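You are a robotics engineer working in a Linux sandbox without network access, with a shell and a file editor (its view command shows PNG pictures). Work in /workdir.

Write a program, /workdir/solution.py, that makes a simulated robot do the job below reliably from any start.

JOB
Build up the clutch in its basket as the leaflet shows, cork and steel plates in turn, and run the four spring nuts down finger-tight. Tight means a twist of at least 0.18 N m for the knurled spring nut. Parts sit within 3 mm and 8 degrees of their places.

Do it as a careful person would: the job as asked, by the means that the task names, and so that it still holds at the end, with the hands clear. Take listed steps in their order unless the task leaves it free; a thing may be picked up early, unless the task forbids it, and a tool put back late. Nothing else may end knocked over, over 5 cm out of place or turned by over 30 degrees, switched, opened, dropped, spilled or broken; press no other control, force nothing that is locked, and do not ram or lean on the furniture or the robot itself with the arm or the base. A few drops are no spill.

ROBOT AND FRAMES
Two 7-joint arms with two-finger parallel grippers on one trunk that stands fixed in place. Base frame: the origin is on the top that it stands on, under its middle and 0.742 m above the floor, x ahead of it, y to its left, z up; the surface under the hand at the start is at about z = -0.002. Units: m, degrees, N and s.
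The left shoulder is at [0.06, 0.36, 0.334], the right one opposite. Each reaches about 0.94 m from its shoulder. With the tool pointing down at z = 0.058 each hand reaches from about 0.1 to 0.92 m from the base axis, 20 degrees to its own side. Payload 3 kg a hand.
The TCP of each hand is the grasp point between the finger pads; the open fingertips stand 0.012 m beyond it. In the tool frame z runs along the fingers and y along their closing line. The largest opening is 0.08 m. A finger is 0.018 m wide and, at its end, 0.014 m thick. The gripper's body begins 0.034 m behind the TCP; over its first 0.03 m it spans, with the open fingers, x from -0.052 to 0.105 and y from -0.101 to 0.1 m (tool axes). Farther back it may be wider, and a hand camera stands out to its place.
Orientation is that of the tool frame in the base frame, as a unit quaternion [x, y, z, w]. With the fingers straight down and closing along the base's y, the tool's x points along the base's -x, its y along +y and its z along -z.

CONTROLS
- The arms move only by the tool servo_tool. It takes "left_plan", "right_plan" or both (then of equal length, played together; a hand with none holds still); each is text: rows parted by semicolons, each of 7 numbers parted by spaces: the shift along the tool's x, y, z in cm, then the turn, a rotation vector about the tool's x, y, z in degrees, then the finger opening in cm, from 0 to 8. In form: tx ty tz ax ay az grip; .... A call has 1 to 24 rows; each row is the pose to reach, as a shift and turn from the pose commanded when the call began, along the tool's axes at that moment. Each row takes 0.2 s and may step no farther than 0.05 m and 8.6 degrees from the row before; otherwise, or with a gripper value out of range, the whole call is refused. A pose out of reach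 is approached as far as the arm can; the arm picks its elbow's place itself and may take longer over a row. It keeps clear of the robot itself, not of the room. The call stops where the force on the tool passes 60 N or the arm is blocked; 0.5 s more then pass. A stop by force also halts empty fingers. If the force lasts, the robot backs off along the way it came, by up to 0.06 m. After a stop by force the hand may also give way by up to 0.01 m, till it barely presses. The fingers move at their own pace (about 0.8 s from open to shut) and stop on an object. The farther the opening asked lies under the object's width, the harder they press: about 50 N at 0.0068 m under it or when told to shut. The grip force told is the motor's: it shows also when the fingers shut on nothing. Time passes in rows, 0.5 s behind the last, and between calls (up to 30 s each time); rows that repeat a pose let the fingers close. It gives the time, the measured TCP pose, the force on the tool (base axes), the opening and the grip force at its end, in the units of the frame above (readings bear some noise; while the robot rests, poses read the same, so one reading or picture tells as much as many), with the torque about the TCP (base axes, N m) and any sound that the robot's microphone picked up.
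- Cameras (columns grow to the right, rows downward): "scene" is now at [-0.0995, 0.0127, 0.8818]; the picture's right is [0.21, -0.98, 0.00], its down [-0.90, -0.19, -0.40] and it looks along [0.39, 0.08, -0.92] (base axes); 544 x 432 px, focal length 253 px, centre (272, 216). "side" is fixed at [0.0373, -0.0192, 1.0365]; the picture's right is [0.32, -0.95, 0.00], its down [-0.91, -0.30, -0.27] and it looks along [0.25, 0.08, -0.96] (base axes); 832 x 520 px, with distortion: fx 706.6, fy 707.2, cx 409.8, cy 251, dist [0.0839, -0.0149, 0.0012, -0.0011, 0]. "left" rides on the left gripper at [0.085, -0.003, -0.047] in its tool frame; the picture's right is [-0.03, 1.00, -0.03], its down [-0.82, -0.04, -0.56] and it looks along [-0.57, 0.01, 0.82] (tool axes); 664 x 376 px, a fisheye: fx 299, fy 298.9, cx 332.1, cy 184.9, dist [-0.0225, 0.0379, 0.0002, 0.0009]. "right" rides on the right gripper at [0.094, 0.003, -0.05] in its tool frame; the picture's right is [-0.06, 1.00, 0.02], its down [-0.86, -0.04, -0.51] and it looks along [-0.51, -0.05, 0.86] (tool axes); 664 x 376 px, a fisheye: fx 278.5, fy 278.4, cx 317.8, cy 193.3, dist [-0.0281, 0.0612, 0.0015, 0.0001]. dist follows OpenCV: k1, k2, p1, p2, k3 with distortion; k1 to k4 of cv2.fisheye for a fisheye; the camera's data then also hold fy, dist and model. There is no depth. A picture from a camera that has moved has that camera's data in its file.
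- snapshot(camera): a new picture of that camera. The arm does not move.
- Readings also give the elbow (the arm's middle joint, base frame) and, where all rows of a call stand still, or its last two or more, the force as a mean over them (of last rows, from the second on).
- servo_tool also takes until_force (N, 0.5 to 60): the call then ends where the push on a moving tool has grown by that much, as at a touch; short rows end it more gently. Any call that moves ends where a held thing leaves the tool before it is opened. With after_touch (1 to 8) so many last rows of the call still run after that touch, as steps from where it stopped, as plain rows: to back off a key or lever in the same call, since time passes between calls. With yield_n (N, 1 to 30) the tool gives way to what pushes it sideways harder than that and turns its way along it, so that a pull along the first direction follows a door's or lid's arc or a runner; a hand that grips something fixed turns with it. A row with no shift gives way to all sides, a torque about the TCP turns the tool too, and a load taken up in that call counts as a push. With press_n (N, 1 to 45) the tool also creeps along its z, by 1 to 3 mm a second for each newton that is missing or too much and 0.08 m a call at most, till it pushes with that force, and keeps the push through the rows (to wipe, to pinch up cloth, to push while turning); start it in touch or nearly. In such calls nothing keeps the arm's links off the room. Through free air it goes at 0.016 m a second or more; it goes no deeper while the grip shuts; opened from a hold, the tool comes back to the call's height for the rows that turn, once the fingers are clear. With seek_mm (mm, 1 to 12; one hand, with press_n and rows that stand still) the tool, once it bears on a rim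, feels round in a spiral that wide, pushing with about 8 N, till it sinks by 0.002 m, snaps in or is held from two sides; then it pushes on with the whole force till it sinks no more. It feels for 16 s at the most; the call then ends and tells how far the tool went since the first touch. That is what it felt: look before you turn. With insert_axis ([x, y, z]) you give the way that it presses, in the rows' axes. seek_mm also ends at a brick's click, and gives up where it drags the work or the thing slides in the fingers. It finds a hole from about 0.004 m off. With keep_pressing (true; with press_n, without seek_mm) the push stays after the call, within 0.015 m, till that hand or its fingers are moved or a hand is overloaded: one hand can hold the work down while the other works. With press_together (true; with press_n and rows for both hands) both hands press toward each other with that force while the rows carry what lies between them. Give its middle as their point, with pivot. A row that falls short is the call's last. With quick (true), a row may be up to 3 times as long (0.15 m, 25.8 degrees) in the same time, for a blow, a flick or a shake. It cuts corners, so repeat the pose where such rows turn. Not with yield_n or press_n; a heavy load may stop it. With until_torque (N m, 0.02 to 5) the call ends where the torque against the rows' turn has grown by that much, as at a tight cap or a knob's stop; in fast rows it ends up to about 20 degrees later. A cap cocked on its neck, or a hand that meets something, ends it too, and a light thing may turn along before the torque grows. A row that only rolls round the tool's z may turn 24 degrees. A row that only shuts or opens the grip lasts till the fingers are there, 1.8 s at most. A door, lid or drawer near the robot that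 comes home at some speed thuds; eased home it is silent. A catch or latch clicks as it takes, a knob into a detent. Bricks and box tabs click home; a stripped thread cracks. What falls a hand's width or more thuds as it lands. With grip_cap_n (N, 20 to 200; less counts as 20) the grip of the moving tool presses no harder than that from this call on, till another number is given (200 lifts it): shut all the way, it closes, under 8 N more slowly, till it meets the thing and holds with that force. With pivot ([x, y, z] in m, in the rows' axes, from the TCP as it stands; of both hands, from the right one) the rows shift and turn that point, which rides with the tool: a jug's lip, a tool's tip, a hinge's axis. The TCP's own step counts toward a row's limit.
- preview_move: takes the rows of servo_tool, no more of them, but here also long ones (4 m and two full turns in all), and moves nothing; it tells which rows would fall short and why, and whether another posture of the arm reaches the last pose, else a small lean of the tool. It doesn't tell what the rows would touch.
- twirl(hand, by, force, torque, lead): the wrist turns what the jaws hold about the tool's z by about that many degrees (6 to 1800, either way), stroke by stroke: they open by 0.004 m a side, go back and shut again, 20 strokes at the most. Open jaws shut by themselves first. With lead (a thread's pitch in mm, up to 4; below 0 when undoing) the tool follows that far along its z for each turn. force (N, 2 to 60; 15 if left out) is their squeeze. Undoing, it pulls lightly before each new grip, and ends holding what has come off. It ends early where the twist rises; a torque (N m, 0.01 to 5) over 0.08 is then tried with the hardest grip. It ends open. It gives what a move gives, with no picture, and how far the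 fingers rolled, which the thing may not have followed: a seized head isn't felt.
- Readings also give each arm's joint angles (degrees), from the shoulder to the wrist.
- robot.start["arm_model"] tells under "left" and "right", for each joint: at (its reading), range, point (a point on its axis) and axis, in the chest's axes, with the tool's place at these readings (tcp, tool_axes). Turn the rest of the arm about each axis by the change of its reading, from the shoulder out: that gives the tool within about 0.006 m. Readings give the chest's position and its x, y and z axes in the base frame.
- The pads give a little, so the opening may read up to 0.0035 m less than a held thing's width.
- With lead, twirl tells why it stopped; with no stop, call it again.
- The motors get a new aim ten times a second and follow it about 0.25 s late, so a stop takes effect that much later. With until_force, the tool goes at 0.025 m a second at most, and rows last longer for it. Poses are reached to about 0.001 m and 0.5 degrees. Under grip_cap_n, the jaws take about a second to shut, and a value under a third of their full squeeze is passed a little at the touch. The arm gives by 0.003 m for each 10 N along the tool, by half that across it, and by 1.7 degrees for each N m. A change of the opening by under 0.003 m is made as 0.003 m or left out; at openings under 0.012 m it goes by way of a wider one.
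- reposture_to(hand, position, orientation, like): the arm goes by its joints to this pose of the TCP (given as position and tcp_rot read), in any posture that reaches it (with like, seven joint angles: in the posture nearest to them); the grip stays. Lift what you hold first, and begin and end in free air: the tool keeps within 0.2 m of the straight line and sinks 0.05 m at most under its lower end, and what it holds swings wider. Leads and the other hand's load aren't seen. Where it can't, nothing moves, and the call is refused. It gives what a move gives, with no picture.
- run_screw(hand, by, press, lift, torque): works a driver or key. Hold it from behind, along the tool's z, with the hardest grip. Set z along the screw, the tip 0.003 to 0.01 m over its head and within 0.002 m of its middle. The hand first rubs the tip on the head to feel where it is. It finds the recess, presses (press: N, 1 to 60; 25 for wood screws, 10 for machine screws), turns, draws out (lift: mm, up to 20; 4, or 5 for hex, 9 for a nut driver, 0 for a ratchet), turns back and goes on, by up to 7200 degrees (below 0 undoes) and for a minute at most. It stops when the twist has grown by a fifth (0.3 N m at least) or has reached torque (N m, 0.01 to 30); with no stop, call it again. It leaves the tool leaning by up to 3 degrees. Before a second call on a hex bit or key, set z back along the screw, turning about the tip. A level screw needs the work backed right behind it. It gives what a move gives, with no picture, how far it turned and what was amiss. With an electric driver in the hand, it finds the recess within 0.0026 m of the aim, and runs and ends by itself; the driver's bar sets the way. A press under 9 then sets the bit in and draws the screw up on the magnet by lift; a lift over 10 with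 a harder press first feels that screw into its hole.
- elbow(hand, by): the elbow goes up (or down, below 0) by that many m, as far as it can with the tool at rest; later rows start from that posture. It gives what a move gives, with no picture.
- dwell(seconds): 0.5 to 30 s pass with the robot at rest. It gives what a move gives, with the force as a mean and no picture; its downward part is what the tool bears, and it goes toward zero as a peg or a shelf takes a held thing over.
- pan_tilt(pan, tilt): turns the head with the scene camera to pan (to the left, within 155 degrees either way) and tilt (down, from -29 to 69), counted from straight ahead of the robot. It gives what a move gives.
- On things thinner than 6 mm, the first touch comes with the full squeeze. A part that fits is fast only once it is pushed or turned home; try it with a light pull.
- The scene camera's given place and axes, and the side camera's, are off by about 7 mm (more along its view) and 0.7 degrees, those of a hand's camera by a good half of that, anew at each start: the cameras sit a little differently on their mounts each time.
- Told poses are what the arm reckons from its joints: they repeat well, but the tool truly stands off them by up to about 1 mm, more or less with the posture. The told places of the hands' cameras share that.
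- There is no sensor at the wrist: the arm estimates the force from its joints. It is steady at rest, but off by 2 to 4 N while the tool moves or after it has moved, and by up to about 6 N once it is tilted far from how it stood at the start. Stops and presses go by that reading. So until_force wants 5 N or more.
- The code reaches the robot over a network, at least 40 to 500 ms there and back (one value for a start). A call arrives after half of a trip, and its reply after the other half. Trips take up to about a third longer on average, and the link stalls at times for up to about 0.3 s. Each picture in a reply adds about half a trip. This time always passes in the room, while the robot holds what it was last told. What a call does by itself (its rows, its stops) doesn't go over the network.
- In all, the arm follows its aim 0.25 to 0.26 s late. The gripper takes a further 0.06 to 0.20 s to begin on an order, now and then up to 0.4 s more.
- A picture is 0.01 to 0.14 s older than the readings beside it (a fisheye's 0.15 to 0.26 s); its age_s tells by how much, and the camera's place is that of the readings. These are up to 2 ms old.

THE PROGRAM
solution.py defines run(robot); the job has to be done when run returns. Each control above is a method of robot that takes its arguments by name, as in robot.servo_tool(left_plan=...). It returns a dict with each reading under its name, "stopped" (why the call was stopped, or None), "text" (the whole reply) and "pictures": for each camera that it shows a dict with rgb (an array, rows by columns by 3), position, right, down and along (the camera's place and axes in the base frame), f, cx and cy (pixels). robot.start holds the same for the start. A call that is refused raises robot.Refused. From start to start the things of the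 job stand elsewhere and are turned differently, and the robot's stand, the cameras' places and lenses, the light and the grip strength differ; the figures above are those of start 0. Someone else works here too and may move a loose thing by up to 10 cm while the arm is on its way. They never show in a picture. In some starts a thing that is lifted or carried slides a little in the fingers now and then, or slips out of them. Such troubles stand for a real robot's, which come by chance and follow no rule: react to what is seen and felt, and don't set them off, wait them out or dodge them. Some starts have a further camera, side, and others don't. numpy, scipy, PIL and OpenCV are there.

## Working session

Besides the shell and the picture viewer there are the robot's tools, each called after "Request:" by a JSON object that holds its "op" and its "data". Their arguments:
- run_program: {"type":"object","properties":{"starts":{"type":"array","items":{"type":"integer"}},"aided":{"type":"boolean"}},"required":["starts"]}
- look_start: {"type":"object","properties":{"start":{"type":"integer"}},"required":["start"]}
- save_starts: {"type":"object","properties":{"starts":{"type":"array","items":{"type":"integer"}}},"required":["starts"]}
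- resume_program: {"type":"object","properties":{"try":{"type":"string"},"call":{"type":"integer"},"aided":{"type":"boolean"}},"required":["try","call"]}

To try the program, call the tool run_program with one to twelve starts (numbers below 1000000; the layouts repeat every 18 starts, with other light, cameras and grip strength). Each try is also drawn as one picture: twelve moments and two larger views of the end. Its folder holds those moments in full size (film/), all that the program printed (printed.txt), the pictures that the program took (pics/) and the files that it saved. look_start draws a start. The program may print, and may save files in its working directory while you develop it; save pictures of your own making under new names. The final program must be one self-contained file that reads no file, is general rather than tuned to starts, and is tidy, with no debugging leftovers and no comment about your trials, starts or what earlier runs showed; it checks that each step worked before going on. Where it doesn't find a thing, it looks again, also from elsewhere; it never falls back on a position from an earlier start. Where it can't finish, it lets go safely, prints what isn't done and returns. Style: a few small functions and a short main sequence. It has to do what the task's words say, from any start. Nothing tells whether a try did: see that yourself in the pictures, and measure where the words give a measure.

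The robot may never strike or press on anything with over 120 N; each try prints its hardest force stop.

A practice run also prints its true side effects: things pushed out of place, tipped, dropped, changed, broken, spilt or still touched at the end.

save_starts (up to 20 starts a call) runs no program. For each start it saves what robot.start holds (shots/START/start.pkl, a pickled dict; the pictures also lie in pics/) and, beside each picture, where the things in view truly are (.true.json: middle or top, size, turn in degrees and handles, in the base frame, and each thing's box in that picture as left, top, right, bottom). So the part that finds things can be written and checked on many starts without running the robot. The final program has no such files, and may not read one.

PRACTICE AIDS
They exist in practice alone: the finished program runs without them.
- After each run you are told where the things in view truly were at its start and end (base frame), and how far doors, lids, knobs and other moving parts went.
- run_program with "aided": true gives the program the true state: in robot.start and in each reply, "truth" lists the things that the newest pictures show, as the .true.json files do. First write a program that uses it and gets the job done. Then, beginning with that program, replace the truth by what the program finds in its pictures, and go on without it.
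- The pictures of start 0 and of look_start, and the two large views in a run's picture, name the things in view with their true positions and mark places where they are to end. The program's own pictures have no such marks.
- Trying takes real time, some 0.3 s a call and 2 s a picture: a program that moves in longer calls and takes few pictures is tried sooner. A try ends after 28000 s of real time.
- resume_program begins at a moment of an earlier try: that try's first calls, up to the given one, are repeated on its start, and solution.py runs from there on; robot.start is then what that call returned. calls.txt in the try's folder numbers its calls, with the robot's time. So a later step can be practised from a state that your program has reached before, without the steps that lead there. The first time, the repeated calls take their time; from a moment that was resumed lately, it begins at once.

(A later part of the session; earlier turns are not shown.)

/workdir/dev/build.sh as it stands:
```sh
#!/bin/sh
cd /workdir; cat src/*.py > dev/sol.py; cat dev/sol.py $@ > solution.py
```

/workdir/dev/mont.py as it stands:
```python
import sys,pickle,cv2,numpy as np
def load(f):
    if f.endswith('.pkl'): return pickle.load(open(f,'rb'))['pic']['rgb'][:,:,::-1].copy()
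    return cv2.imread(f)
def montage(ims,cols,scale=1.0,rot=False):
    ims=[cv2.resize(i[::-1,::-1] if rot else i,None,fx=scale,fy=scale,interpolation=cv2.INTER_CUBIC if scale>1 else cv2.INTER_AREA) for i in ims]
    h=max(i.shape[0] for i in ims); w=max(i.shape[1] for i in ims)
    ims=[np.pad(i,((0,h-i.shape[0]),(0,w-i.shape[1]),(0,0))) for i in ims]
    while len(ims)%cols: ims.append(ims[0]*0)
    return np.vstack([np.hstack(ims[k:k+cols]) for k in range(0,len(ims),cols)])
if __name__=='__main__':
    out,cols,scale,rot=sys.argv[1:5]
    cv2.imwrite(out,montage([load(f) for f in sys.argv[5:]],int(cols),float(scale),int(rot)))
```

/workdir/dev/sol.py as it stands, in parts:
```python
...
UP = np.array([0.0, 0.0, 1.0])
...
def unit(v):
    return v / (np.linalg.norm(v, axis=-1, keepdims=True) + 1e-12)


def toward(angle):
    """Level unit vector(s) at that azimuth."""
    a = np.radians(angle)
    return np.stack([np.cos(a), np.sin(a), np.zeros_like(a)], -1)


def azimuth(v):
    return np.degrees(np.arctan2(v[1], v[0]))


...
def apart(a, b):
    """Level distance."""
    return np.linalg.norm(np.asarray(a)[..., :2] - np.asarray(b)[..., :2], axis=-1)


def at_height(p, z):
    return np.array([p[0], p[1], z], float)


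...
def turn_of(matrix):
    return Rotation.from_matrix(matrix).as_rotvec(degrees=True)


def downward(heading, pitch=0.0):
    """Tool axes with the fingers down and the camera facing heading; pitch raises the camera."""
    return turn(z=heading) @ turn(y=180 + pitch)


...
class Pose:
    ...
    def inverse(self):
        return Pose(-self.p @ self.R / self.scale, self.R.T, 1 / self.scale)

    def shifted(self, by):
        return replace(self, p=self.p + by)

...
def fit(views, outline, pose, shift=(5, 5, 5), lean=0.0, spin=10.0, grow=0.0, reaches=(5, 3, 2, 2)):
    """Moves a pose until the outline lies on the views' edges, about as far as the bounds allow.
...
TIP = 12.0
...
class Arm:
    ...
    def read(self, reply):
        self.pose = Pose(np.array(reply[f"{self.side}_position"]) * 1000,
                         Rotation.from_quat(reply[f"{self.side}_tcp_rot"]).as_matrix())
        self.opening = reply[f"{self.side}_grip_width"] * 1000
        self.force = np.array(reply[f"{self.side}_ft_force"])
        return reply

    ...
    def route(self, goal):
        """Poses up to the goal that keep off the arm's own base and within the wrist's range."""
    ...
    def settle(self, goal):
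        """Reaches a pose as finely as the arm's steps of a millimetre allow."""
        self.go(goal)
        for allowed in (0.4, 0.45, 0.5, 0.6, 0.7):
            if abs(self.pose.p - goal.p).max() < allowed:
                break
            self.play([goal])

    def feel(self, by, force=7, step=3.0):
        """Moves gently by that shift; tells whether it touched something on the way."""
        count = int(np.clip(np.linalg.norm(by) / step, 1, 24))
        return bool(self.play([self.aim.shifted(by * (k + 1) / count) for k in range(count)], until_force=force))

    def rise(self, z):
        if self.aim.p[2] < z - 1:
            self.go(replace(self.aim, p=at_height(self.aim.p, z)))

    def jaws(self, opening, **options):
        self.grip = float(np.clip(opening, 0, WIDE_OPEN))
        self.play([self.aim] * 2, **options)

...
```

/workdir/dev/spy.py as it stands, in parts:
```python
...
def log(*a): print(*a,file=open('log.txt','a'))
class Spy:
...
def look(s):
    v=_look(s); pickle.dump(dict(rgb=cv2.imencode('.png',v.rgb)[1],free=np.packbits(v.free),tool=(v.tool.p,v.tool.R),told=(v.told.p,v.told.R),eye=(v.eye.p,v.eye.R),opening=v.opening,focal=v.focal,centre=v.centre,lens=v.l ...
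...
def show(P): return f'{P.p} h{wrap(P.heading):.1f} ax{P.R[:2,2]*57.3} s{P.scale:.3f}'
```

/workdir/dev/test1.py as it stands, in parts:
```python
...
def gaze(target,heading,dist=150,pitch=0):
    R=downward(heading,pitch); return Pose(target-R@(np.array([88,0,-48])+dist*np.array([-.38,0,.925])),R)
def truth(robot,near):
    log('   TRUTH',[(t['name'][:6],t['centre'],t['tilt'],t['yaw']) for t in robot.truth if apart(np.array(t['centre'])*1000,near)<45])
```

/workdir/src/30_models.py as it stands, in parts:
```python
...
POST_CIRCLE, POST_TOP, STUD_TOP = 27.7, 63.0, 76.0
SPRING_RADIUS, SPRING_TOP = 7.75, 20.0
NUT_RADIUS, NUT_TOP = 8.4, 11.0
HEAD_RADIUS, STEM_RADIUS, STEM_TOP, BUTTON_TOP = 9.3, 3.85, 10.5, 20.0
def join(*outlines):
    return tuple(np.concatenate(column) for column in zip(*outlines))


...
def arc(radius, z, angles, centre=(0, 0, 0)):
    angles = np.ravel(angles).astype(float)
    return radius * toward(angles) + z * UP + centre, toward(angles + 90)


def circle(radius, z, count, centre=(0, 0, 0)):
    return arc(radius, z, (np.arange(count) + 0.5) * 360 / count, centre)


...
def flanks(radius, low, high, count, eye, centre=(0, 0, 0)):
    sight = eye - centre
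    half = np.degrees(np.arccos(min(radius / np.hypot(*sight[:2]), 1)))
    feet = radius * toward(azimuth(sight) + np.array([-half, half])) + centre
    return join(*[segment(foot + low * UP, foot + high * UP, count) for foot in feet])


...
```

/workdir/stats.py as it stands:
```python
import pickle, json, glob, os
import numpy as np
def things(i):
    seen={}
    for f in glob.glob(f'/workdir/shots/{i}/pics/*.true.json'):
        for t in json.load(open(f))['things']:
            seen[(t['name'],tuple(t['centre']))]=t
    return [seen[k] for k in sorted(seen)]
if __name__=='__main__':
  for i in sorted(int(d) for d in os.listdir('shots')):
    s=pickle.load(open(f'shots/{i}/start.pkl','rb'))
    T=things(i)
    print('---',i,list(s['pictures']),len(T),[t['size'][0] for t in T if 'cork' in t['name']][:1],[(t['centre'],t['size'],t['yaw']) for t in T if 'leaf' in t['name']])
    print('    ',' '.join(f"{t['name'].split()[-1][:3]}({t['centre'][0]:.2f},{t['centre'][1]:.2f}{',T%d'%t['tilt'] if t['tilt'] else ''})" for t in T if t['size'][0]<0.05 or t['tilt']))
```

```bash
cd /workdir; for n in 0 21 4; do sed -n '/^basket/,$p' runs/011_start$n/log.txt | grep -v '^  #\|^basket' | cut -c1-230; done
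```

```text
===== c [243.98 251.65  17.47] h-0.5 ax[-0. -0.] s1.009
close [-0.32  0.15 -0.38] 0.750274548795468
   TRUTH [('cork-l', [0.244, 0.252, 0.019], 0, -91.0)]
err [-0.2  -0.61 -0.28]
held [ 0.23 -0.49  0.33] [246.77  71.1   82.24] h-0.8 ax[-0.19  0.52] s1.009 0.6038833572588638
   TRUTH [('cork-l', [0.246, 0.071, 0.084], 0, -90.0)]
held [-0.11 -0.04 -0.36] [246.47  72.28  48.19] h-0.9 ax[-0.24 -0.29] s1.009 0.5891298405626567
   TRUTH [('cork-l', [0.246, 0.072, 0.049], 0, -90.0)]
touch True bottom [ 0.34 -0.08 42.79]
   TRUTH [('cork-l', [0.247, 0.072, 0.027], 0, -91.0)]
===== t [ 251.1  -238.58   16.67] h23.6 ax[ 0. -0.] s1.014
close [ 0.24  0.46 -0.17] 0.6889873110925613
   TRUTH [('toothe', [0.251, -0.239, 0.018], 0, -81.0)]
err [0.55 0.02 0.4 ]
held [-1.25  0.68 -0.07] [245.04  73.39  82.81] h10.8 ax[ 0.9 -1. ] s1.014 0.1901367784455187
   TRUTH [('cork-l', [0.247, 0.072, 0.027], 0, -91.0), ('toothe', [0.249, 0.071, 0.083], 5, -84.0)]
held [1.25 0.06 0.35] [247.15  72.27  48.27] h13.1 ax[-0.28 -0.16] s1.014 0.255739880191886
   TRUTH [('cork-l', [0.247, 0.072, 0.027], 0, -91.0), ('toothe', [0.25, 0.07, 0.05], 3, -80.0)]
touch True bottom [ 0.56 -0.54 48.73]
   TRUTH [('cork-l', [0.247, 0.072, 0.027], 0, -91.0), ('toothe', [0.246, 0.072, 0.029], 0, -94.0)]
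===== c [384.81 370.21  17.15] h1.5 ax[-0. -0.] s1.013
close [-0.37  0.1  -0.25] 0.722269693430159
   TRUTH [('cork-l', [0.385, 0.37, 0.019], 0, -89.0)]
err [ 0.18 -0.67  0.01]
held [-0.81 -0.34 -1.02] [245.99  71.6   81.01] h-46.2 ax[ 0.06 -1.02] s1.013 0.5535576787231942
   TRUTH [('cork-l', [0.247, 0.072, 0.027], 0, -91.0), ('toothe', [0.246, 0.072, 0.029], 0, -94.0), ('cork-l', [0.246, 0.072, 0.083], 0, -136.0)]
held [-0.58  0.25  0.23] [246.12  72.51  48.6 ] h-45.1 ax[-0.5   0.64] s1.013 0.559164052517169
   TRUTH [('cork-l', [0.247, 0.072, 0.027], 0, -91.0), ('toothe', [0.246, 0.072, 0.029], 0, -94.0), ('cork-l', [0.247, 0.073, 0.051], 1, -135.0)]
touch True bottom [-0.25 -0.69 40.21]
   TRUTH [('cork-l', [0.247, 0.072, 0.027], 0, -91.0), ('toothe', [0.246, 0.072, 0.029], 0, -94.0), ('cork-l', [0.247, 0.072, 0.032], 0, -136.0)]
===== t [ 362.53 -244.72   16.27] h-0.9 ax[ 0. -0.] s1.017
close [-0.59  0.83  0.24] 0.7396072292996965
   TRUTH [('toothe', [0.362, -0.244, 0.018], 0, -106.0)]
err [-0.08 -0.24  1.  ]
held [ 0.13  0.25 -0.  ] [247.07  72.56  82.89] h13.1 ax[0.36 0.66] s1.017 0.5762784335089853
   TRUTH [('cork-l', [0.247, 0.072, 0.027], 0, -91.0), ('toothe', [0.246, 0.072, 0.029], 0, -94.0), ('toothe', [0.247, 0.072, 0.084], 0, -91.0), ('cork-l', [0.247, 0.072, 0.032], 0, -136.0)]
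held [ 0.11 -0.14  0.33] [246.39  72.15  48.89] h14.0 ax[ 0.42 -0.24] s1.017 0.5994490528349667
   TRUTH [('cork-l', [0.247, 0.072, 0.027], 0, -91.0), ('toothe', [0.246, 0.072, 0.029], 0, -94.0), ('toothe', [0.246, 0.072, 0.05], 0, -90.0), ('cork-l', [0.247, 0.072, 0.032], 0, -136.0)]
touch True bottom [ 0.8   0.84 42.78]
   TRUTH [('cork-l', [0.247, 0.072, 0.026], 0, -91.0), ('toothe', [0.246, 0.072, 0.029], 0, -94.0), ('toothe', [0.246, 0.071, 0.034], 0, -90.0), ('cork-l', [0.247, 0.072, 0.031], 0, -136.0)]
===== c [250.68 387.11  17.14] h4.7 ax[ 0. -0.] s1.012
close [ 0.49  0.5  -0.13] 0.7140682992622644
   TRUTH [('cork-l', [0.251, 0.387, 0.019], 0, -85.0)]
err [-0.28  0.54 -0.21]
held [-0.23 -0.05 -0.18] [245.92  71.81  82.48] h88.2 ax[-0.41  0.31] s1.012 0.5999815406522462
   TRUTH [('cork-l', [0.247, 0.072, 0.026], 0, -91.0), ('toothe', [0.246, 0.072, 0.029], 0, -94.0), ('cork-l', [0.245, 0.072, 0.084], 0, -1.0), ('toothe', [0.246, 0.071, 0.034], 0, -90.0), ('cork-l', [0.247, 0.072, 0.031], 0, -136
held [-0.69 -0.09  0.17] [245.73  72.41  48.15] h89.2 ax[ 0.12 -0.29] s1.012 0.5864244586541582
   TRUTH [('cork-l', [0.247, 0.072, 0.026], 0, -91.0), ('toothe', [0.246, 0.072, 0.029], 0, -94.0), ('cork-l', [0.246, 0.072, 0.05], 1, 0.0), ('toothe', [0.246, 0.071, 0.034], 0, -90.0), ('cork-l', [0.247, 0.072, 0.031], 0, -136.0
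touch True bottom [ 0.9  -0.31 42.98]
   TRUTH [('cork-l', [0.247, 0.072, 0.026], 0, -91.0), ('toothe', [0.246, 0.072, 0.029], 0, -94.0), ('cork-l', [0.246, 0.072, 0.037], 0, -1.0), ('toothe', [0.246, 0.071, 0.034], 0, -90.0), ('cork-l', [0.247, 0.072, 0.031], 0, -136
===== p [375.94 251.24  16.13] h86.3 ax[0. 0.] s0.997
close [-0.1   0.1   0.02] 0.8163175547060139
   TRUTH [('pressu', [0.376, 0.251, 0.025], 0, -94.0)]
err [ 0.16 -0.34 -0.1 ]
held [ 0.18 -0.1  -0.45] [246.23  72.32  77.9 ] h-0.5 ax[-0.15  0.05] s0.997 0.48341076065920097
   TRUTH [('cork-l', [0.247, 0.072, 0.026], 0, -91.0), ('toothe', [0.246, 0.072, 0.029], 0, -94.0), ('cork-l', [0.246, 0.072, 0.037], 0, -1.0), ('toothe', [0.246, 0.071, 0.034], 0, -90.0), ('cork-l', [0.247, 0.072, 0.031], 0, -136
touch True bottom [ 0.32 -0.22 38.47]
   TRUTH [('cork-l', [0.247, 0.072, 0.026], 0, -91.0), ('toothe', [0.246, 0.072, 0.029], 0, -94.0), ('cork-l', [0.246, 0.072, 0.036], 0, -1.0), ('toothe', [0.246, 0.071, 0.034], 0, -90.0), ('cork-l', [0.247, 0.072, 0.031], 0, -136
===== c [267.07 242.41  16.86] h10.8 ax[ 0. -0.] s1.087
close [-0.14  1.43 -0.06] 0.7232052824582649
   TRUTH [('cork-l', [0.267, 0.243, 0.018], 0, -79.0)]
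err [-0.44  0.11 -0.  ]
Traceback (most recent call last):
  File "solution.py", line 589, in run
    A.rise(130)
    ~~~~~~^^^^^
  File "solution.py", line 498, in rise
    self.go(replace(self.aim, p=at_height(self.aim.p, z)))
    ~~~~~~~^^^^^^^^^^^^^^^^^^^^^^^^^^^^^^^^^^^^^^^^^^^^^^^
  File "solution.py", line 481, in go
    raise Trouble(stopped or f"the {self.side} hand fell short")
<run_path>.Trouble: stopped in row 4 (right hand): the held thing left the tool; the commanded pose is now the measured one

===== c [300.57 194.6   16.14] h-0.1 ax[ 0. -0.] s1.020
close [ 0.6   0.64 -0.32] 0.691251753285688
   TRUTH [('cork-l', [0.301, 0.194, 0.017], 0, -90.0)]
err [0.37 0.04 0.08]
held [-1.41 -0.01 -0.22] [282.3   10.51  82.05] h-8.2 ax[-0.03  0.07] s1.020 0.6761313591776913
   TRUTH [('cork-l', [0.284, 0.011, 0.084], 0, -99.0)]
held [ 0.12 -0.2  -0.15] [283.66  10.34  47.32] h-6.9 ax[0.01 0.02] s1.020 0.6776062864733177
   TRUTH [('cork-l', [0.285, 0.01, 0.049], 0, -97.0)]
touch True bottom [-0.07  0.3  43.07]
   TRUTH [('cork-l', [0.284, 0.011, 0.025], 0, -97.0)]
===== t [ 242.08 -297.01   14.97] h13.5 ax[0. 0.] s1.022
Traceback (most recent call last):
  File "solution.py", line 585, in run
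    A.grip=w; A.go(G.shifted(120*UP)); A.settle(G.shifted(35*UP))
              ~~~~^^^^^^^^^^^^^^^^^^^
  File "solution.py", line 481, in go
    raise Trouble(stopped or f"the {self.side} hand fell short")
<run_path>.Trouble: the left hand fell short
```

```bash
cd /workdir; grep '^  #' runs/011_start21/log.txt | tail -4 | cut -c1-250;  grep '^  #' runs/011_start4/log.txt | tail -3| cut -c1-250; sed -n '/===== t/,/touch/p' runs/011_start0/log.txt | grep '^  #' | head -20 | tail -14| cut -c1-150; grep ^basket runs/011_start0/log.txt; ls runs/011_start4/film
```

```text
  #52 t98 servo r  [308.3 215.5  44.3] h55.5 [-0.01  0.26] F [0.6, -1.2, -1.8] Mz 0.32 w28.6 0.2  
  #53 t100 servo r {'until_force': 7} [307.8 215.8  29.1] h55.5 [-0.06  0.36] F [-1.6, -1.4, 0.4] Mz 0.22 w28.6 0.0  
  #54 t101 servo r  [307.8 215.9  29.2] h55.5 [-0.06  0.36] F [-1.5, -1.4, 0.6] Mz 0.22 w17.6 38.6  
  #55 t103 servo r  [308.5 214.7 130.4] h55.5 [-0.1  -0.05] F [0.5, 0.1, -2.2] Mz 0.08 w0.0 26.0 stopped in row 4 (right hand): the held thing left the tool; the commanded pose is now the measured one ['heard: thud']
  #70 t119 servo l  [263.5  -5.2 136.7] h-140.4 [-0.29  0.14] F [-0.2, 0.8, -0.6] Mz 0.01 w80.0 0.1  
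  #71 pic 22 left
  #72 t121 servo l  [269.4 -95.6 140. ] h-114.1 [ 0.06 -0.1 ] F [-1.4, 0.0, 1.4] Mz 0.08 w27.6 0.0  
  #81 t157 servo l  [ 266.2 -199.2   64.1] h159.0 [-0.  0.] F [0.3, -0.4, -0.3] Mz -0.11 w26.9 0.1  
  #82 pic 23 left
  #83 t159 servo l  [ 267.  -198.9   43.6] h159.0 [-0.  0.] F [-0.2, -0.7, -1.0] Mz -0.13 w26.9 0.1  
  #84 t160 servo l {'until_force': 7} [ 267.2 -198.6   29.1] h159.0 [-0.  0.] F [-1.3, 0.2, 1.5] Mz -0.13 w26.9 0.0  
  #85 t162 servo l  [ 267.1 -198.5   29.1] h158.7 [-0.11  0.02] F [-2.0, -0.5, -0.6] Mz -0.16 w13.8 50.2  
  #86 t163 servo l  [ 266.3 -198.5  129.7] h158.7 [0. 0.] F [-0.4, 0.2, -2.9] Mz -0.15 w13.4 50.5  
  #87 t166 servo l  [268.6 108.8 127.7] h149.1 [-0.22  0.06] F [-0.6, 0.3, -1.1] Mz -0.14 w12.5 49.5  
  #88 t168 servo l  [268.7 108.1  94.6] h149.1 [-0.22  0.06] F [0.3, -0.4, -0.3] Mz -0.08 w12.5 50.1  
  #89 t169 servo l  [268.7 108.1  94.5] h149.1 [-0.22  0.06] F [0.0, -0.6, -0.1] Mz -0.1 w12.2 49.9  
  #90 t170 servo l  [268.7 108.1  94.5] h149.1 [-0.22  0.06] F [-0.1, -0.7, -0.1] Mz -0.1 w12.2 49.9  
  #91 t170 servo l  [268.4 109.2  95.4] h149.1 [-0.22  0.06] F [0.3, -1.1, -0.2] Mz -0.26 w12.2 50.2  
  #92 pic 24 left
  #93 t172 servo l  [267.3 110.4  60.8] h152.1 [-0.36  1.39] F [-2.7, 0.0, 0.0] Mz -0.15 w12.5 49.8  
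  #94 t173 servo l  [267.  109.4  60.5] h152.3 [-0.28  1.25] F [-2.6, 0.5, -1.2] Mz -0.17 w12.5 50.5  
basket [246.46  72.16  -2.12] h-0.7 ax[ 0. -0.] s1.006
basket [-0.1  -0.25  0.17] 0.12211135334069922 0.4925838457465281
basket [-0.2   0.19  0.22] -0.31812318024159936 0.39598081605834623
basket [ 0.04  0.78 -0.07] 0.21925340986820174 0.41746897973913494
basket [-0.1   0.37 -0.17] 0.013497770971170553 0.3015724110102477
basket [-0.59  0.   -0.31] 0.493668518814502 0.3845714957954358
basket [-0.58  0.02 -0.72] -0.3764995180239765 0.355704566517378
basket [ 0.09 -0.22 -0.04] 0.11058349805156809 0.47536806205434906
basket [-0.34 -0.01 -0.15] -0.09418711678779346 0.3679645153765329
basket [-0.37 -0.03 -0.07] -0.19198680136017288 0.43757582777105436
basket [-0.36 -0.17 -0.39] -0.41708031558349035 0.4076098039073946
basket [-0.25 -0.14 -0.05] 0.37664650933436405 0.17979608588995907
00_0s.png
01_11s.png
02_19s.png
03_32s.png
04_45s.png
05_56s.png
06_64s.png
07_75s.png
08_94s.png
09_106s.png
10_112s.png
11_121s.png
```

View /workdir/runs/011_start4/film.png

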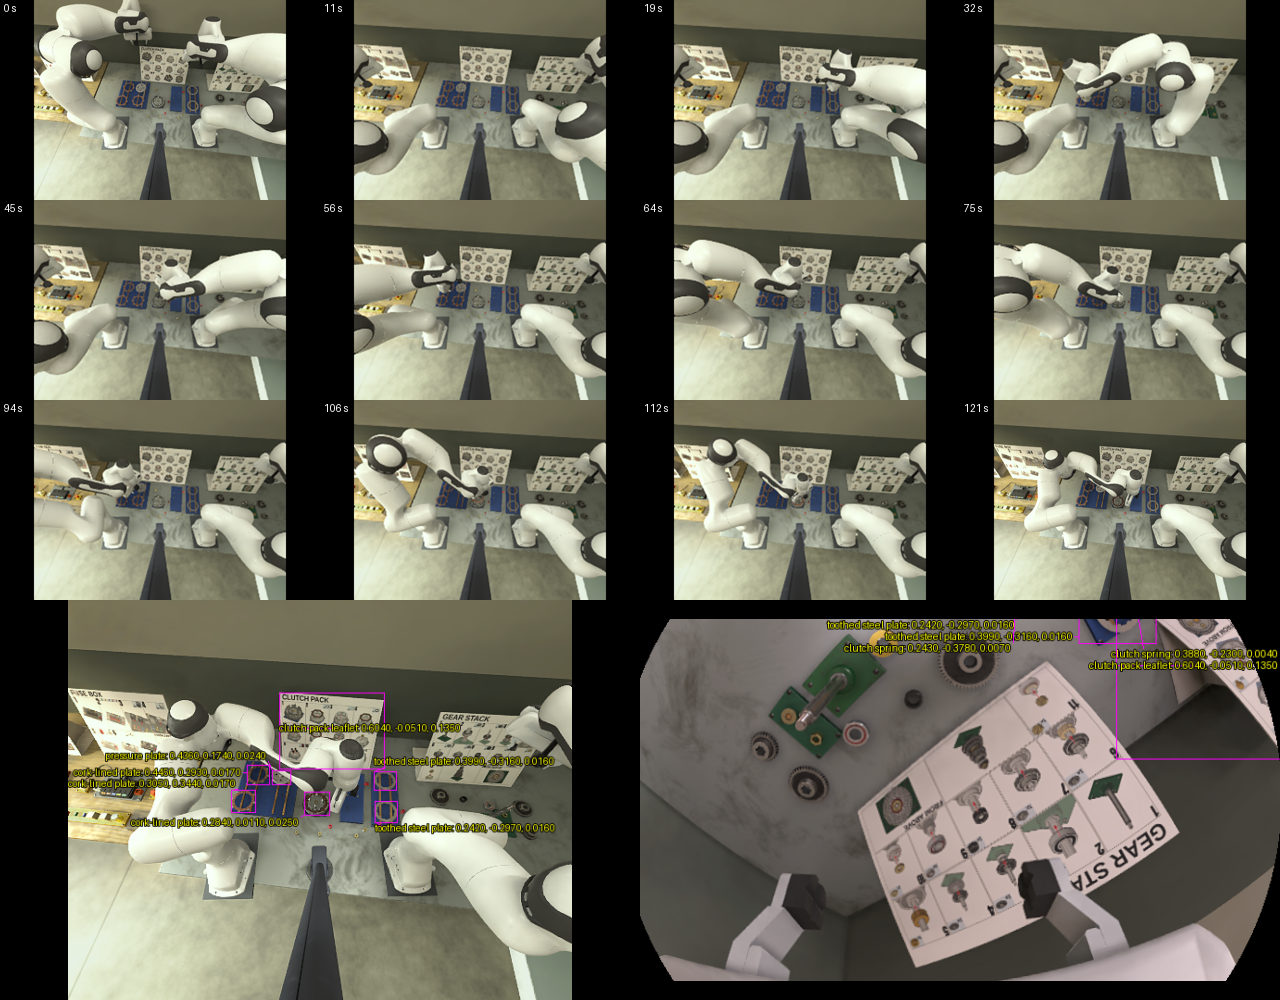

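```bash
cd /workdir
cat >> src/30_models.py <<'E'
def turned_outline(eye, drums, bore=None):
    """The visible edges of stacked drums, each given as radius, foot and top."""
    pieces = [circle(bore, z, 10) for z, shows in ((0, eye[2] < 0), (drums[-1][2], eye[2] > drums[-1][2])) if bore and shows]
    for radius, low, high in drums:
        pieces.append(flanks(radius, low + 1.5, high - 1.5, int((high - low) / 2.5), eye))
        for z, shows in ((low, eye[2] < low), (high, eye[2] > high)):
            pieces.append(circle(radius, z, 20) if shows else arc(radius, z, azimuth(eye) + np.linspace(-72, 72, 9)))
    points, tangents = join(*pieces)
    sight = points[:, None] + unit(eye - points)[:, None] * np.arange(1, 25)[:, None]
    hidden = np.any([(apart(sight, (0, 0)) < radius - 0.3) & (sight[..., 2] > low) & (sight[..., 2] < high)
                     for radius, low, high in drums], (0, 2))
    return points[~hidden], tangents[~hidden]


def spring_outline(eye):
    return turned_outline(eye, [(SPRING_RADIUS, 0, SPRING_TOP)], 5.3)


def nut_outline(eye):
    return turned_outline(eye, [(NUT_RADIUS, 0, NUT_TOP)], 2.9)


def button_outline(eye):
    return turned_outline(eye, [(STEM_RADIUS, 0, STEM_TOP), (HEAD_RADIUS, STEM_TOP, BUTTON_TOP)])


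E
cat >> dev/spy.py <<'E'
_go=Arm.go
def go(s,goal):
    try: _go(s,goal)
    except Trouble:
        steps=[s.aim.inverse()@p for p in s.route(goal)[:24]]
        log('SHORT',show(goal),s.robot.last.get(s.side+'_joint angles'))
        log(s.robot.preview_move(**{s.side+'_plan':'; '.join(' '.join('%.4f'%v for v in (*q.p/10,*turn_of(q.R),s.grip/10)) for q in steps)})['text'][:600]); raise
Arm.go=go
E
cat > dev/test3.py <<'E'
def run(robot):
    robot=Spy(robot); arms=[Arm(robot,'right'),Arm(robot,'left')]
    st=pickle.load(open('/workdir/runs/011_start0/state.pkl','rb')); B=Pose(*st['B']); s=B.scale
    for A in arms: o=st['optics'][A.side]; A.optics=(Pose(o[0],o[1]),o[2])
    jobs=[('b',(424,56,-2),None),('s',(315,118,-2),0),('s',(407,-6,-2),90),('s',(228,-325,-2),180),('n',(386,147,-2),0),('n',(373,-75,13),180),('n',(439,120,-2),90)]
    try:
        A=arms[1]
        for k,(c,p,a) in enumerate(jobs):
            out,top,depth,r={'b':(button_outline,20,8,9.3),'s':(spring_outline,20,10,7.75),'n':(nut_outline,11,6.5,8.4)}[c]
            P=Pose(np.array(p,float),np.eye(3),s); log('=====',c); V=[]
            h0=-90 if p[1]>-200 else -180
            A.grip=80; A.rise(130)
            for h in (h0-50,h0+50):
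                G=gaze(P.p+10*UP,h,150); A.go(replace(G,p=at_height(G.p,130))); A.go(G); V.append(A.look())
            P2,sup=fit(V,out,P,spin=0,grow=.03); log('fit',P2.p-P.p,P2.scale,sup); P=replace(P2,scale=s)
            G=Pose(at_height(P.p,p[2]+top*s-depth+TIP),downward(h0)); A.grip=2*r+12
            A.go(G.shifted(60*UP)); A.settle(G.shifted(20*UP)); v=A.look(); P2,sup=fit([v],out,P,shift=(3,3,.2),spin=0); log('close',P2.p-P.p,sup)
            A.feel((G.p-A.aim.p)*UP); A.jaws(0,grip_cap_n=30 if c=='s' else 200); held=A.pose.inverse()@P; A.rise(130)
            S=B(POST_CIRCLE*toward(a)) if a is not None else B.p
            hd=B.heading+{None:-90,0:-180,90:-90,180:-180}[a]
            R=downward(hd)@held.R
            mouth={'b':56.6,'s':76,'n':76}[c]*s
            A.go(Pose(S+110*UP,R,s)@held.inverse()); v=A.look()
            Q,sup=fit([v],out,A.pose@held,shift=(2,2,.3),spin=0); log('held',held.p,(A.pose.inverse()@Q).p,sup); held=A.pose.inverse()@Q
            A.settle(Pose(S+(mouth+4)*UP,R,s)@held.inverse()); A.look(); truth(robot,B.p)
            t=A.feel(-UP*{'b':18,'s':40,'n':12}[c],step=1.5); log('touch',t,'bottom',((A.pose@held).p-S)/s)
            if c=='n':
                A.look(); truth(robot,S)
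                for by in (360,1800,1800,1800,1800):
                    r=A.read(robot.twirl(hand=A.side,by=by,lead=1.0,torque=.25)); A.aim=A.pose; A.grip=A.opening; A.look(); log([t for t in robot.truth if 'nut' in t['name'] and apart(np.array(t['centre'])*1000,S)<20])
                    if A.pose.p[2]<B.p[2]+63+4.5+TIP-1: break
            else: A.jaws(A.opening+7)
            A.rise(130); A.grip=80
            A.go(gaze(B.p+55*UP,A.pose.heading,165)); A.look(); truth(robot,B.p)
    except Exception: log(traceback.format_exc()); print('FAILED')
E
sed -i "s/for t in robot.truth if apart(np.array(t\['centre'\])\*1000,near)<45/for t in robot.truth if apart(np.array(t['centre'])*1000,near)<45 and 'plate' not in t['name']/" dev/test1.py
dev/build.sh dev/spy.py dev/test1.py dev/test3.py; python -c "import solution"
```

```text
(no output)
```

Request:
{"op": "resume_program", "data": {"try": "011_start0", "call": 212, "aided": true}}

```text
start 0: the program ran to its end; ended at 358 s after 9 calls; force stops 1, the hardest at 60 N; side effects: the hand isn't clear of cl button; picture: runs/012_start0/film.png
truly, at the start (base frame, m): cork-lined plate middle [0.244, 0.252, 0.019], turned -91.0 degrees; toothed steel plate middle [0.251, -0.239, 0.018], turned -81.0 degrees; cork-lined plate middle [0.251, 0.387, 0.019], turned -85.0 degrees; toothed steel plate middle [0.362, -0.244, 0.018], turned -106.0 degrees; cork-lined plate middle [0.385, 0.37, 0.019], turned -89.0 degrees; pressure plate middle [0.376, 0.251, 0.025], turned -94.0 degrees; brass thrust button middle [0.424, 0.056, 0.008], turned 25.0 degrees; clutch spring middle [0.315, 0.118, 0.008], turned 43.0 degrees; clutch spring middle [0.165, 0.083, 0.008], turned 96.0 degrees;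 clutch spring middle [0.407, -0.006, 0.008], turned 95.0 degrees; clutch spring middle [0.228, -0.325, 0.008], turned -78.0 degrees; knurled spring nut middle [0.386, 0.147, 0.004], turned 120.0 degrees; knurled spring nut middle [0.131, -0.199, 0.004], turned 5.0 degrees; knurled spring nut middle [0.439, 0.12, 0.004], turned 47.0 degrees; knurled spring nut middle [0.373, -0.075, 0.018], turned -105.0 degrees; clutch pack leaflet middle [0.572, 0.084, 0.138], turned -91.0 degrees
truly, at the end (base frame, m): cork-lined plate middle [0.247, 0.072, 0.026], turned -91.0 degrees; toothed steel plate middle [0.246, 0.072, 0.029], turned -94.0 degrees; cork-lined plate middle [0.246, 0.072, 0.036], turned -1.0 degrees; toothed steel plate middle [0.246, 0.071, 0.034], turned -90.0 degrees; cork-lined plate middle [0.247, 0.072, 0.031], turned -136.0 degrees; pressure plate middle [0.246, 0.072, 0.046], turned 179.0 degrees; brass thrust button middle [0.424, 0.056, 0.008], turned 25.0 degrees; clutch spring middle [0.315, 0.118, 0.008], turned 43.0 degrees; clutch spring middle [0.165, 0.083, 0.008], turned 96.0 degrees; clutch spring middle [0.407, -0.006, 0.008], turned 95.0 degrees; clutch spring middle [0.228, -0.325, 0.008], turned -78.0 degrees; knurled spring nut middle [0.386, 0.147, 0.004], turned 120.0 degrees; knurled spring nut middle [0.131, -0.199, 0.004], turned 5.0 degrees; knurled spring nut middle [0.439, 0.12, 0.004], turned 47.0 degrees; knurled spring nut middle [0.373, -0.075, 0.018], turned -105.0 degrees; clutch pack leaflet middle [0.577, 0.084, 0.138], turned -91.0 degrees
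FAILED
```

```bash
cd /workdir; grep -v '^  #.*\(servo\|pic\)' runs/012_start0/log.txt | cut -c1-420
```

```text
===== b
fit [ 0.31  0.69 -0.61] 0.9869868543959301 0.6463951424679693
SHORT [424.31  56.69  42.13] h-90.0 ax[ 0. -0.] s1.000 [87.2, 31.1, -39.9, 137.7, 49.0, 24.9, -84.4]
  #9 preview_move every row is in reach
every row is in reach
Traceback (most recent call last):
  File "solution.py", line 616, in run
    A.go(G.shifted(60*UP)); A.settle(G.shifted(20*UP)); v=A.look(); P2,sup=fit([v],out,P,shift=(3,3,.2),spin=0); log('close',P2.p-P.p,sup)
                            ~~~~~~~~^^^^^^^^^^^^^^^^^^
  File "solution.py", line 511, in settle
    self.go(goal)
    ~~~~~~~^^^^^^
  File "solution.py", line 563, in go
    try: _go(s,goal)
         ~~~^^^^^^^^
  File "solution.py", line 507, in go
    raise Trouble(stopped or f"the {self.side} hand fell short")
<run_path>.Trouble: stopped in row 2 (left hand): the force on the tool passed its limit at 60 N (the readings are from after the stop); the commanded pose is now the measured one
```

```bash
cd /workdir; sed -i 's/h0=-90 if p\[1\]>-200 else -180/h0=-180/; s/(h0-50,h0+50)/(h0-35,h0+35)/' dev/test3.py; dev/build.sh dev/spy.py dev/test1.py dev/test3.py
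```

```text
(no output)
```

Request:
{"op": "resume_program", "data": {"try": "011_start0", "call": 212, "aided": true}}

```text
start 0: the program ran to its end; ended at 413 s after 48 calls; force stops 0; side effects: none; picture: runs/013_start0/film.png
truly, at the start (base frame, m): cork-lined plate middle [0.244, 0.252, 0.019], turned -91.0 degrees; toothed steel plate middle [0.251, -0.239, 0.018], turned -81.0 degrees; cork-lined plate middle [0.251, 0.387, 0.019], turned -85.0 degrees; toothed steel plate middle [0.362, -0.244, 0.018], turned -106.0 degrees; cork-lined plate middle [0.385, 0.37, 0.019], turned -89.0 degrees; pressure plate middle [0.376, 0.251, 0.025], turned -94.0 degrees; brass thrust button middle [0.424, 0.056, 0.008], turned 25.0 degrees; clutch spring middle [0.315, 0.118, 0.008], turned 43.0 degrees; clutch spring middle [0.165, 0.083, 0.008], turned 96.0 degrees; clutch spring middle [0.407, -0.006, 0.008], turned 95.0 degrees; clutch spring middle [0.228, -0.325, 0.008], turned -78.0 degrees; knurled spring nut middle [0.386, 0.147, 0.004], turned 120.0 degrees; knurled spring nut middle [0.131, -0.199, 0.004], turned 5.0 degrees; knurled spring nut middle [0.439, 0.12, 0.004], turned 47.0 degrees; knurled spring nut middle [0.373, -0.075, 0.018], turned -105.0 degrees; clutch pack leaflet middle [0.572, 0.084, 0.138], turned -91.0 degrees
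truly, at the end (base frame, m): cork-lined plate middle [0.247, 0.072, 0.026], turned -91.0 degrees; cork-lined plate middle [0.246, 0.072, 0.036], turned -1.0 degrees; cork-lined plate middle [0.247, 0.072, 0.031], turned -136.0 degrees; pressure plate middle [0.246, 0.072, 0.046], turned 179.0 degrees; brass thrust button middle [0.424, 0.056, 0.008], turned 25.0 degrees; clutch spring middle [0.274, 0.071, 0.052], turned 40.0 degrees; clutch spring middle [0.165, 0.083, 0.008], turned 96.0 degrees; clutch spring middle [0.407, -0.006, 0.008], turned 95.0 degrees; clutch spring middle [0.228, -0.325, 0.008], turned -78.0 degrees; knurled spring nut middle [0.386, 0.147, 0.004], turned 120.0 degrees; knurled spring nut middle [0.131, -0.199, 0.004], turned 5.0 degrees; knurled spring nut middle [0.439, 0.12, 0.004], turned 47.0 degrees; knurled spring nut middle [0.373, -0.075, 0.018], turned -105.0 degrees; clutch pack leaflet middle [0.577, 0.084, 0.138], turned -91.0 degrees; brass selector sleeve middle [0.329, -0.582, 0.005], turned -35.0 degrees; large ball bearing middle [0.223, -0.544, 0.005], turned -147.0 degrees
FAILED
```

```bash
cd /workdir; grep -v '^  #.*\(servo\|pic\)' runs/013_start0/log.txt | cut -c1-420 | head -90
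```

```text
===== b
fit [0.87 0.96 0.61] 0.9677944439628724 0.6838104630931522
close [ 0.91 -0.23 -0.06] 0.37945766083072135
held [-0.37 -0.73 40.88] [ 1.06 -1.21 40.93] 0.19652313674361693
   TRUTH []
touch False bottom [-0.35  0.01 42.72]
   TRUTH []
===== s
fit [0.24 0.91 1.3 ] 0.9582351735836621 0.751361757305513
close [-1.38 -0.37 -0.04] 0.5320974098155358
held [ 0.24  0.05 20.8 ] [-0.1  -0.3  20.82] 0.39043906601311623
   TRUTH [('clutch', [0.274, 0.072, 0.087], 0, 42.0)]
touch True bottom [ 0.21 -0.52 62.29]
SHORT [221.16  72.36 157.51] h179.5 ax[-0.  0.] s1.000 [163.7, 75.4, -94.0, 158.7, 80.6, 77.9, -174.8]
  #48 preview_move left hand would fall short: row 1, 2 (row 1: the arm would meet the robot's body; short by 0.015 m and 0.0 degrees; another posture of the arm reaches the last pose)
left hand would fall short: row 1, 2 (row 1: the arm would meet the robot's body; short by 0.015 m and 0.0 degrees; another posture of the arm reaches the last pose)
Traceback (most recent call last):
  File "solution.py", line 633, in run
    A.go(gaze(B.p+55*UP,A.pose.heading,165)); A.look(); truth(robot,B.p)
    ~~~~^^^^^^^^^^^^^^^^^^^^^^^^^^^^^^^^^^^^
  File "solution.py", line 563, in go
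    try: _go(s,goal)
         ~~~^^^^^^^^
  File "solution.py", line 507, in go
    raise Trouble(stopped or f"the {self.side} hand fell short")
<run_path>.Trouble: the left hand fell short
```

```bash
cd /workdir; grep '^  #' runs/013_start0/log.txt | cut -c1-150 | sed -n '1,16p;36,47p'; ls runs/013_start0/film
```

```text
  #1 t348 servo l  [398.8  73.7 130.6] h145.0 [0.25 0.04] F [-0.3, -1.5, -1.3] Mz -0.08 w79.4 0.1  
  #2 t349 servo l  [398.3  73.7  98.3] h145.1 [0.25 0.04] F [-0.1, 0.4, 0.2] Mz 0.05 w79.4 0.2  
  #3 pic 1 left
  #4 t352 servo l  [398.8  37.9 130.4] h-144.7 [0.22 0.07] F [-1.6, 0.7, -1.7] Mz -0.1 w79.4 0.1  
  #5 t354 servo l  [398.5  38.9  99.1] h-144.9 [0.22 0.07] F [-0.2, -0.1, -0.7] Mz 0.09 w79.4 0.0  
  #6 pic 2 left
  #7 t356 servo l  [425.7  57.1  82.8] h179.7 [0.   0.23] F [-0.7, -0.3, -0.9] Mz -0.05 w30.1 0.1  
  #8 t357 servo l  [424.8  57.1  41.8] h179.8 [0.   0.46] F [-0.6, -1.4, -0.7] Mz 0.07 w30.1 0.0  
  #9 pic 3 left
  #10 t359 servo l {'until_force': 7} [424.9  56.4  39.5] h-179.8 [-0.23  0.34] F [0.5, -0.5, -1.0] Mz -0.03 w30.1 0.0 stopped in row 3 (left hand): t
  #11 t361 servo l {'grip_cap_n': 200} [425.   56.4  39.5] h-179.7 [-0.23  0.34] F [0.6, -0.3, -1.0] Mz -0.03 w0.0 36.7  
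  #12 t362 servo l  [425.3  56.8 130. ] h-179.7 [-0.34  0.34] F [-1.0, -0.3, -1.4] Mz -0.11 w0.0 37.3  
  #13 t366 servo l  [247.5  72.4 149.5] h-90.8 [-0.08  0.24] F [0.1, 0.1, -0.4] Mz 0.03 w0.0 37.0  
  #14 pic 4 left
  #15 t368 servo l  [247.9  71.7  99.5] h-90.8 [0.41 0.24] F [-0.3, 0.0, -0.2] Mz -0.16 w0.0 37.4  
  #16 t369 servo l  [248.   71.7  99.9] h-90.8 [0.33 0.16] F [-0.4, -0.1, -0.4] Mz -0.18 w0.0 36.8  
  #36 t398 servo l {'grip_cap_n': 30} [315.  119.   20.1] h-179.8 [-0.11 -0.  ] F [-0.1, -0.3, -0.6] Mz 0.15 w14.4 29.2  
  #37 t400 servo l  [314.8 118.5 130.3] h-179.8 [-0.11 -0.  ] F [-0.9, 0.7, -1.3] Mz 0.02 w14.4 29.4  
  #38 t401 servo l  [273.8  71.8 128.4] h179.0 [0.23 0.11] F [-0.7, 1.3, -2.0] Mz 0.01 w14.4 28.5  
  #39 pic 10 left
  #40 t403 servo l  [274.   71.5  98.4] h179.0 [ 0.23 -0.  ] F [-0.3, 0.4, 0.9] Mz 0.21 w14.4 28.9  
  #41 t404 servo l  [273.9  71.4  98.6] h179.0 [ 0.23 -0.  ] F [-0.3, 0.4, 0.8] Mz 0.2 w14.4 29.7  
  #42 t405 servo l  [274.4  71.8  99.1] h179.5 [-0.34  0.23] F [-0.9, 0.6, -0.8] Mz 0.21 w14.4 29.7  
  #43 pic 11 left
  #44 t409 servo l {'until_force': 7} [274.6  71.1  81.4] h179.5 [-0.34  0.12] F [1.1, -0.4, -1.1] Mz -0.16 w14.4 29.6 stopped in row 13 (left hand): 
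  #45 t410 servo l  [274.6  71.1  81.4] h179.5 [-0.34  0.12] F [1.3, -0.4, -1.0] Mz -0.16 w21.4 0.0  
  #46 t411 servo l  [275.   71.5 130. ] h179.5 [-0.34  0.23] F [-0.5, -0.7, -1.4] Mz -0.07 w21.4 0.0  
  #47 t413 servo l  [247.1  71.1 143.9] h179.7 [ 0.34 -0.12] F [0.6, 0.0, -2.0] Mz -0.15 w80.0 0.0  
00_344s.png
01_344s.png
02_362s.png
03_362s.png
04_362s.png
05_383s.png
06_383s.png
07_404s.png
08_404s.png
09_404s.png
10_413s.png
11_413s.png
```

View /workdir/runs/013_start0/film.png

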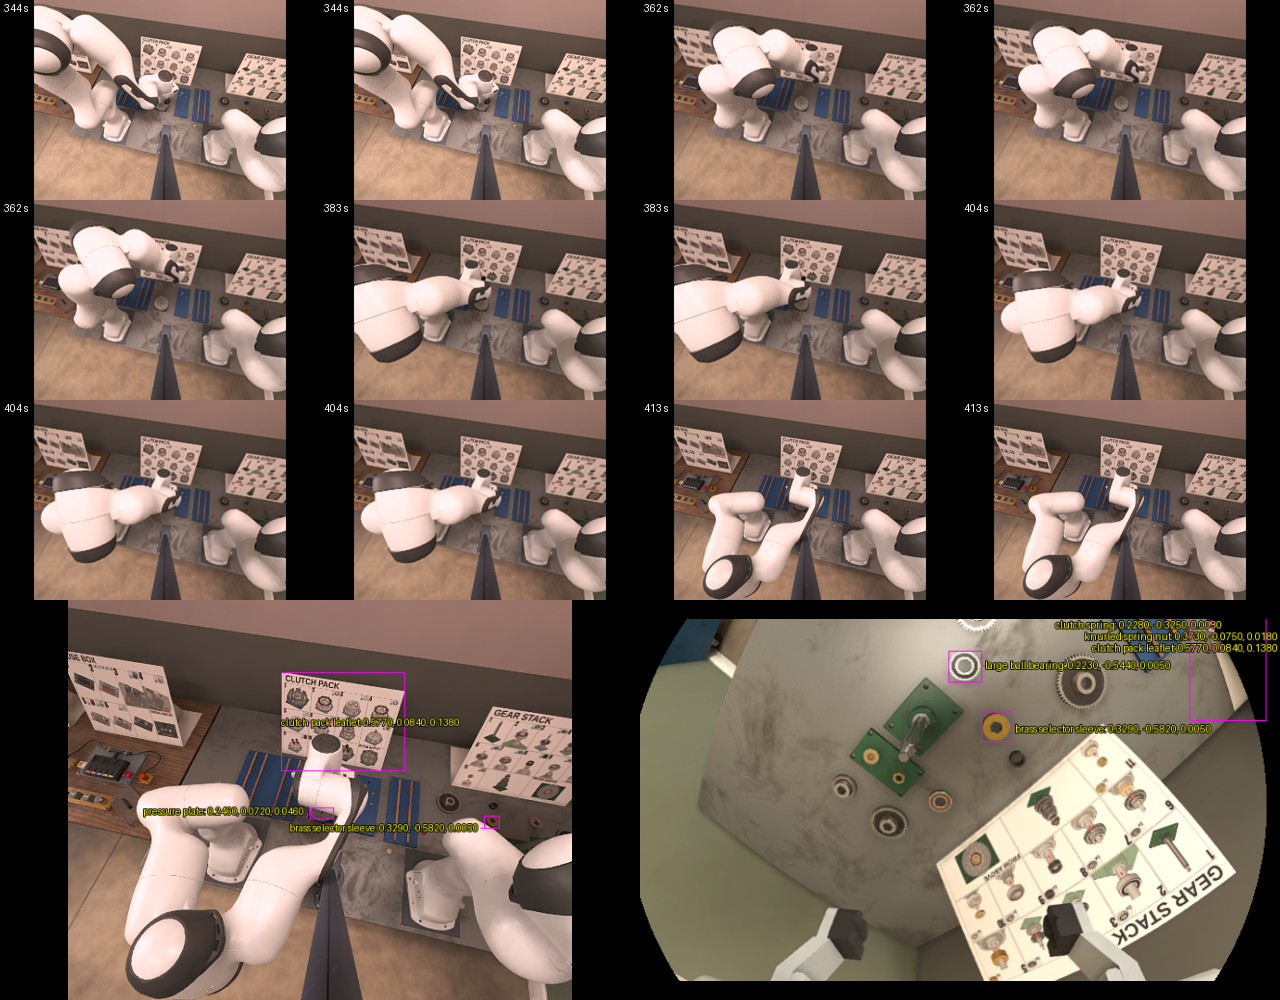

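```bash
cd /workdir; grep '^  #' runs/012_start0/log.txt | cut -c1-250 | sed -n '7,8p'; grep '#10 ' runs/013_start0/log.txt | cut -c100-; cat >> dev/data.py <<'E'
def loadview(f):
    import sol
    d=pickle.load(open(f,'rb')); v=object.__new__(sol.View)
    v.rgb=cv2.imdecode(d['rgb'],1); v.free=np.unpackbits(d['free'])[:v.rgb.size//3].reshape(v.rgb.shape[:2])
    for k in ('tool','told','eye'): setattr(v,k,sol.Pose(*d[k]))
    for k in ('opening','focal','centre','lens','side','truth','cal'): setattr(v,k,d[k])
    return v
def V(run,k): return loadview('/workdir/runs/%s/v%03d.pkl'%(run,k))
E
cd dev; python - <<'E'
from data import *
for r,k in (('011_start0',3),('011_start0',41),('012_start0',1),('013_start0',1),('013_start0',2),('013_start0',3),('013_start0',4),('013_start0',11)):
    print(r,k,[(t['centre'],t['size'],t['yaw']) for t in V(r,k).truth if 'leaf' in t['name']])
cv2.imwrite('/workdir/v/a.png',montage([V('013_start0',k).rgb[:,:,::-1] for k in (1,3,9,11)],2,1,True))
s=pickle.load(open('/workdir/shots/0/start.pkl','rb')); print(s['arm_model']['left'])
E
```

```text
  #7 t356 servo l  [424.5  56.5  81.7] h-90.4 [-0.24 -0.08] F [0.3, -0.3, 0.0] Mz -0.08 w30.1 0.0  
  #8 t358 servo l  [424.   55.7  44.2] h-89.9 [-1.05  0.08] F [-0.4, 0.2, -0.9] Mz -0.23 w30.1 0.0 stopped in row 2 (left hand): the force on the tool passed its limit at 60 N (the readings are from after the stop); the commanded pose is now the meas
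 Mz -0.03 w30.1 0.0 stopped in row 3 (left hand): the force on the tool changed by as much as was asked; the commanded pose now lies on the row's line, as far along as the tool got 
011_start0 3 [([0.572, 0.084, 0.138], [0.445, 0.204, 0.281], -91.0)]
011_start0 41 [([0.572, 0.084, 0.138], [0.445, 0.204, 0.281], -91.0)]
012_start0 1 [([0.572, 0.084, 0.138], [0.445, 0.204, 0.281], -91.0)]
013_start0 1 [([0.572, 0.084, 0.138], [0.445, 0.204, 0.281], -91.0)]
013_start0 2 [([0.572, 0.084, 0.138], [0.445, 0.204, 0.281], -91.0)]
013_start0 3 [([0.573, 0.084, 0.138], [0.445, 0.204, 0.281], -91.0)]
013_start0 4 [([0.577, 0.084, 0.138], [0.445, 0.204, 0.281], -91.0)]
013_start0 11 [([0.577, 0.084, 0.138], [0.445, 0.204, 0.281], -91.0)]
{'at': [4.26, 1.52, 3.46, 115.72, -0.12, 62.78, 7.82], 'range': [[-164.0, 164.0], [-99.0, 99.0], [-164.0, 164.0], [6.0, 174.0], [-164.0, 164.0], [-33.0, 179.0], [-209.0, 119.0]], 'point': [[0.06, 0.36, 0.0], [0.06, 0.36, 0.0], [0.0683, 0.3594, 0.3159], [0.1501, 0.3483, 0.3137], [0.5258, 0.2972, 0.2114], [0.5258, 0.2972, 0.2114], [0.6129, 0.2853, 0.1043]], 'axis': [[0.0, 0.0, -1.0], [0.0743, 0.9972, 0.0], [-0.0264, 0.002, -0.9997], [0.1344, 0.9909, -0.0016], [-0.881, 0.1202, 0.4577], [0.1353, 0.9908, 0.0002], [0.0002, -0.0002, 1.0]], 'slides': [False, False, False, False, False, False, False], 'tcp': [0.6129, 0.2853, 0.0043], 'tool_axes': [[-1.0, -0.0007, 0.0002], [-0.0007, 1.0, 0.0002], [-0.0002, 0.0002, -1.0]]}
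```

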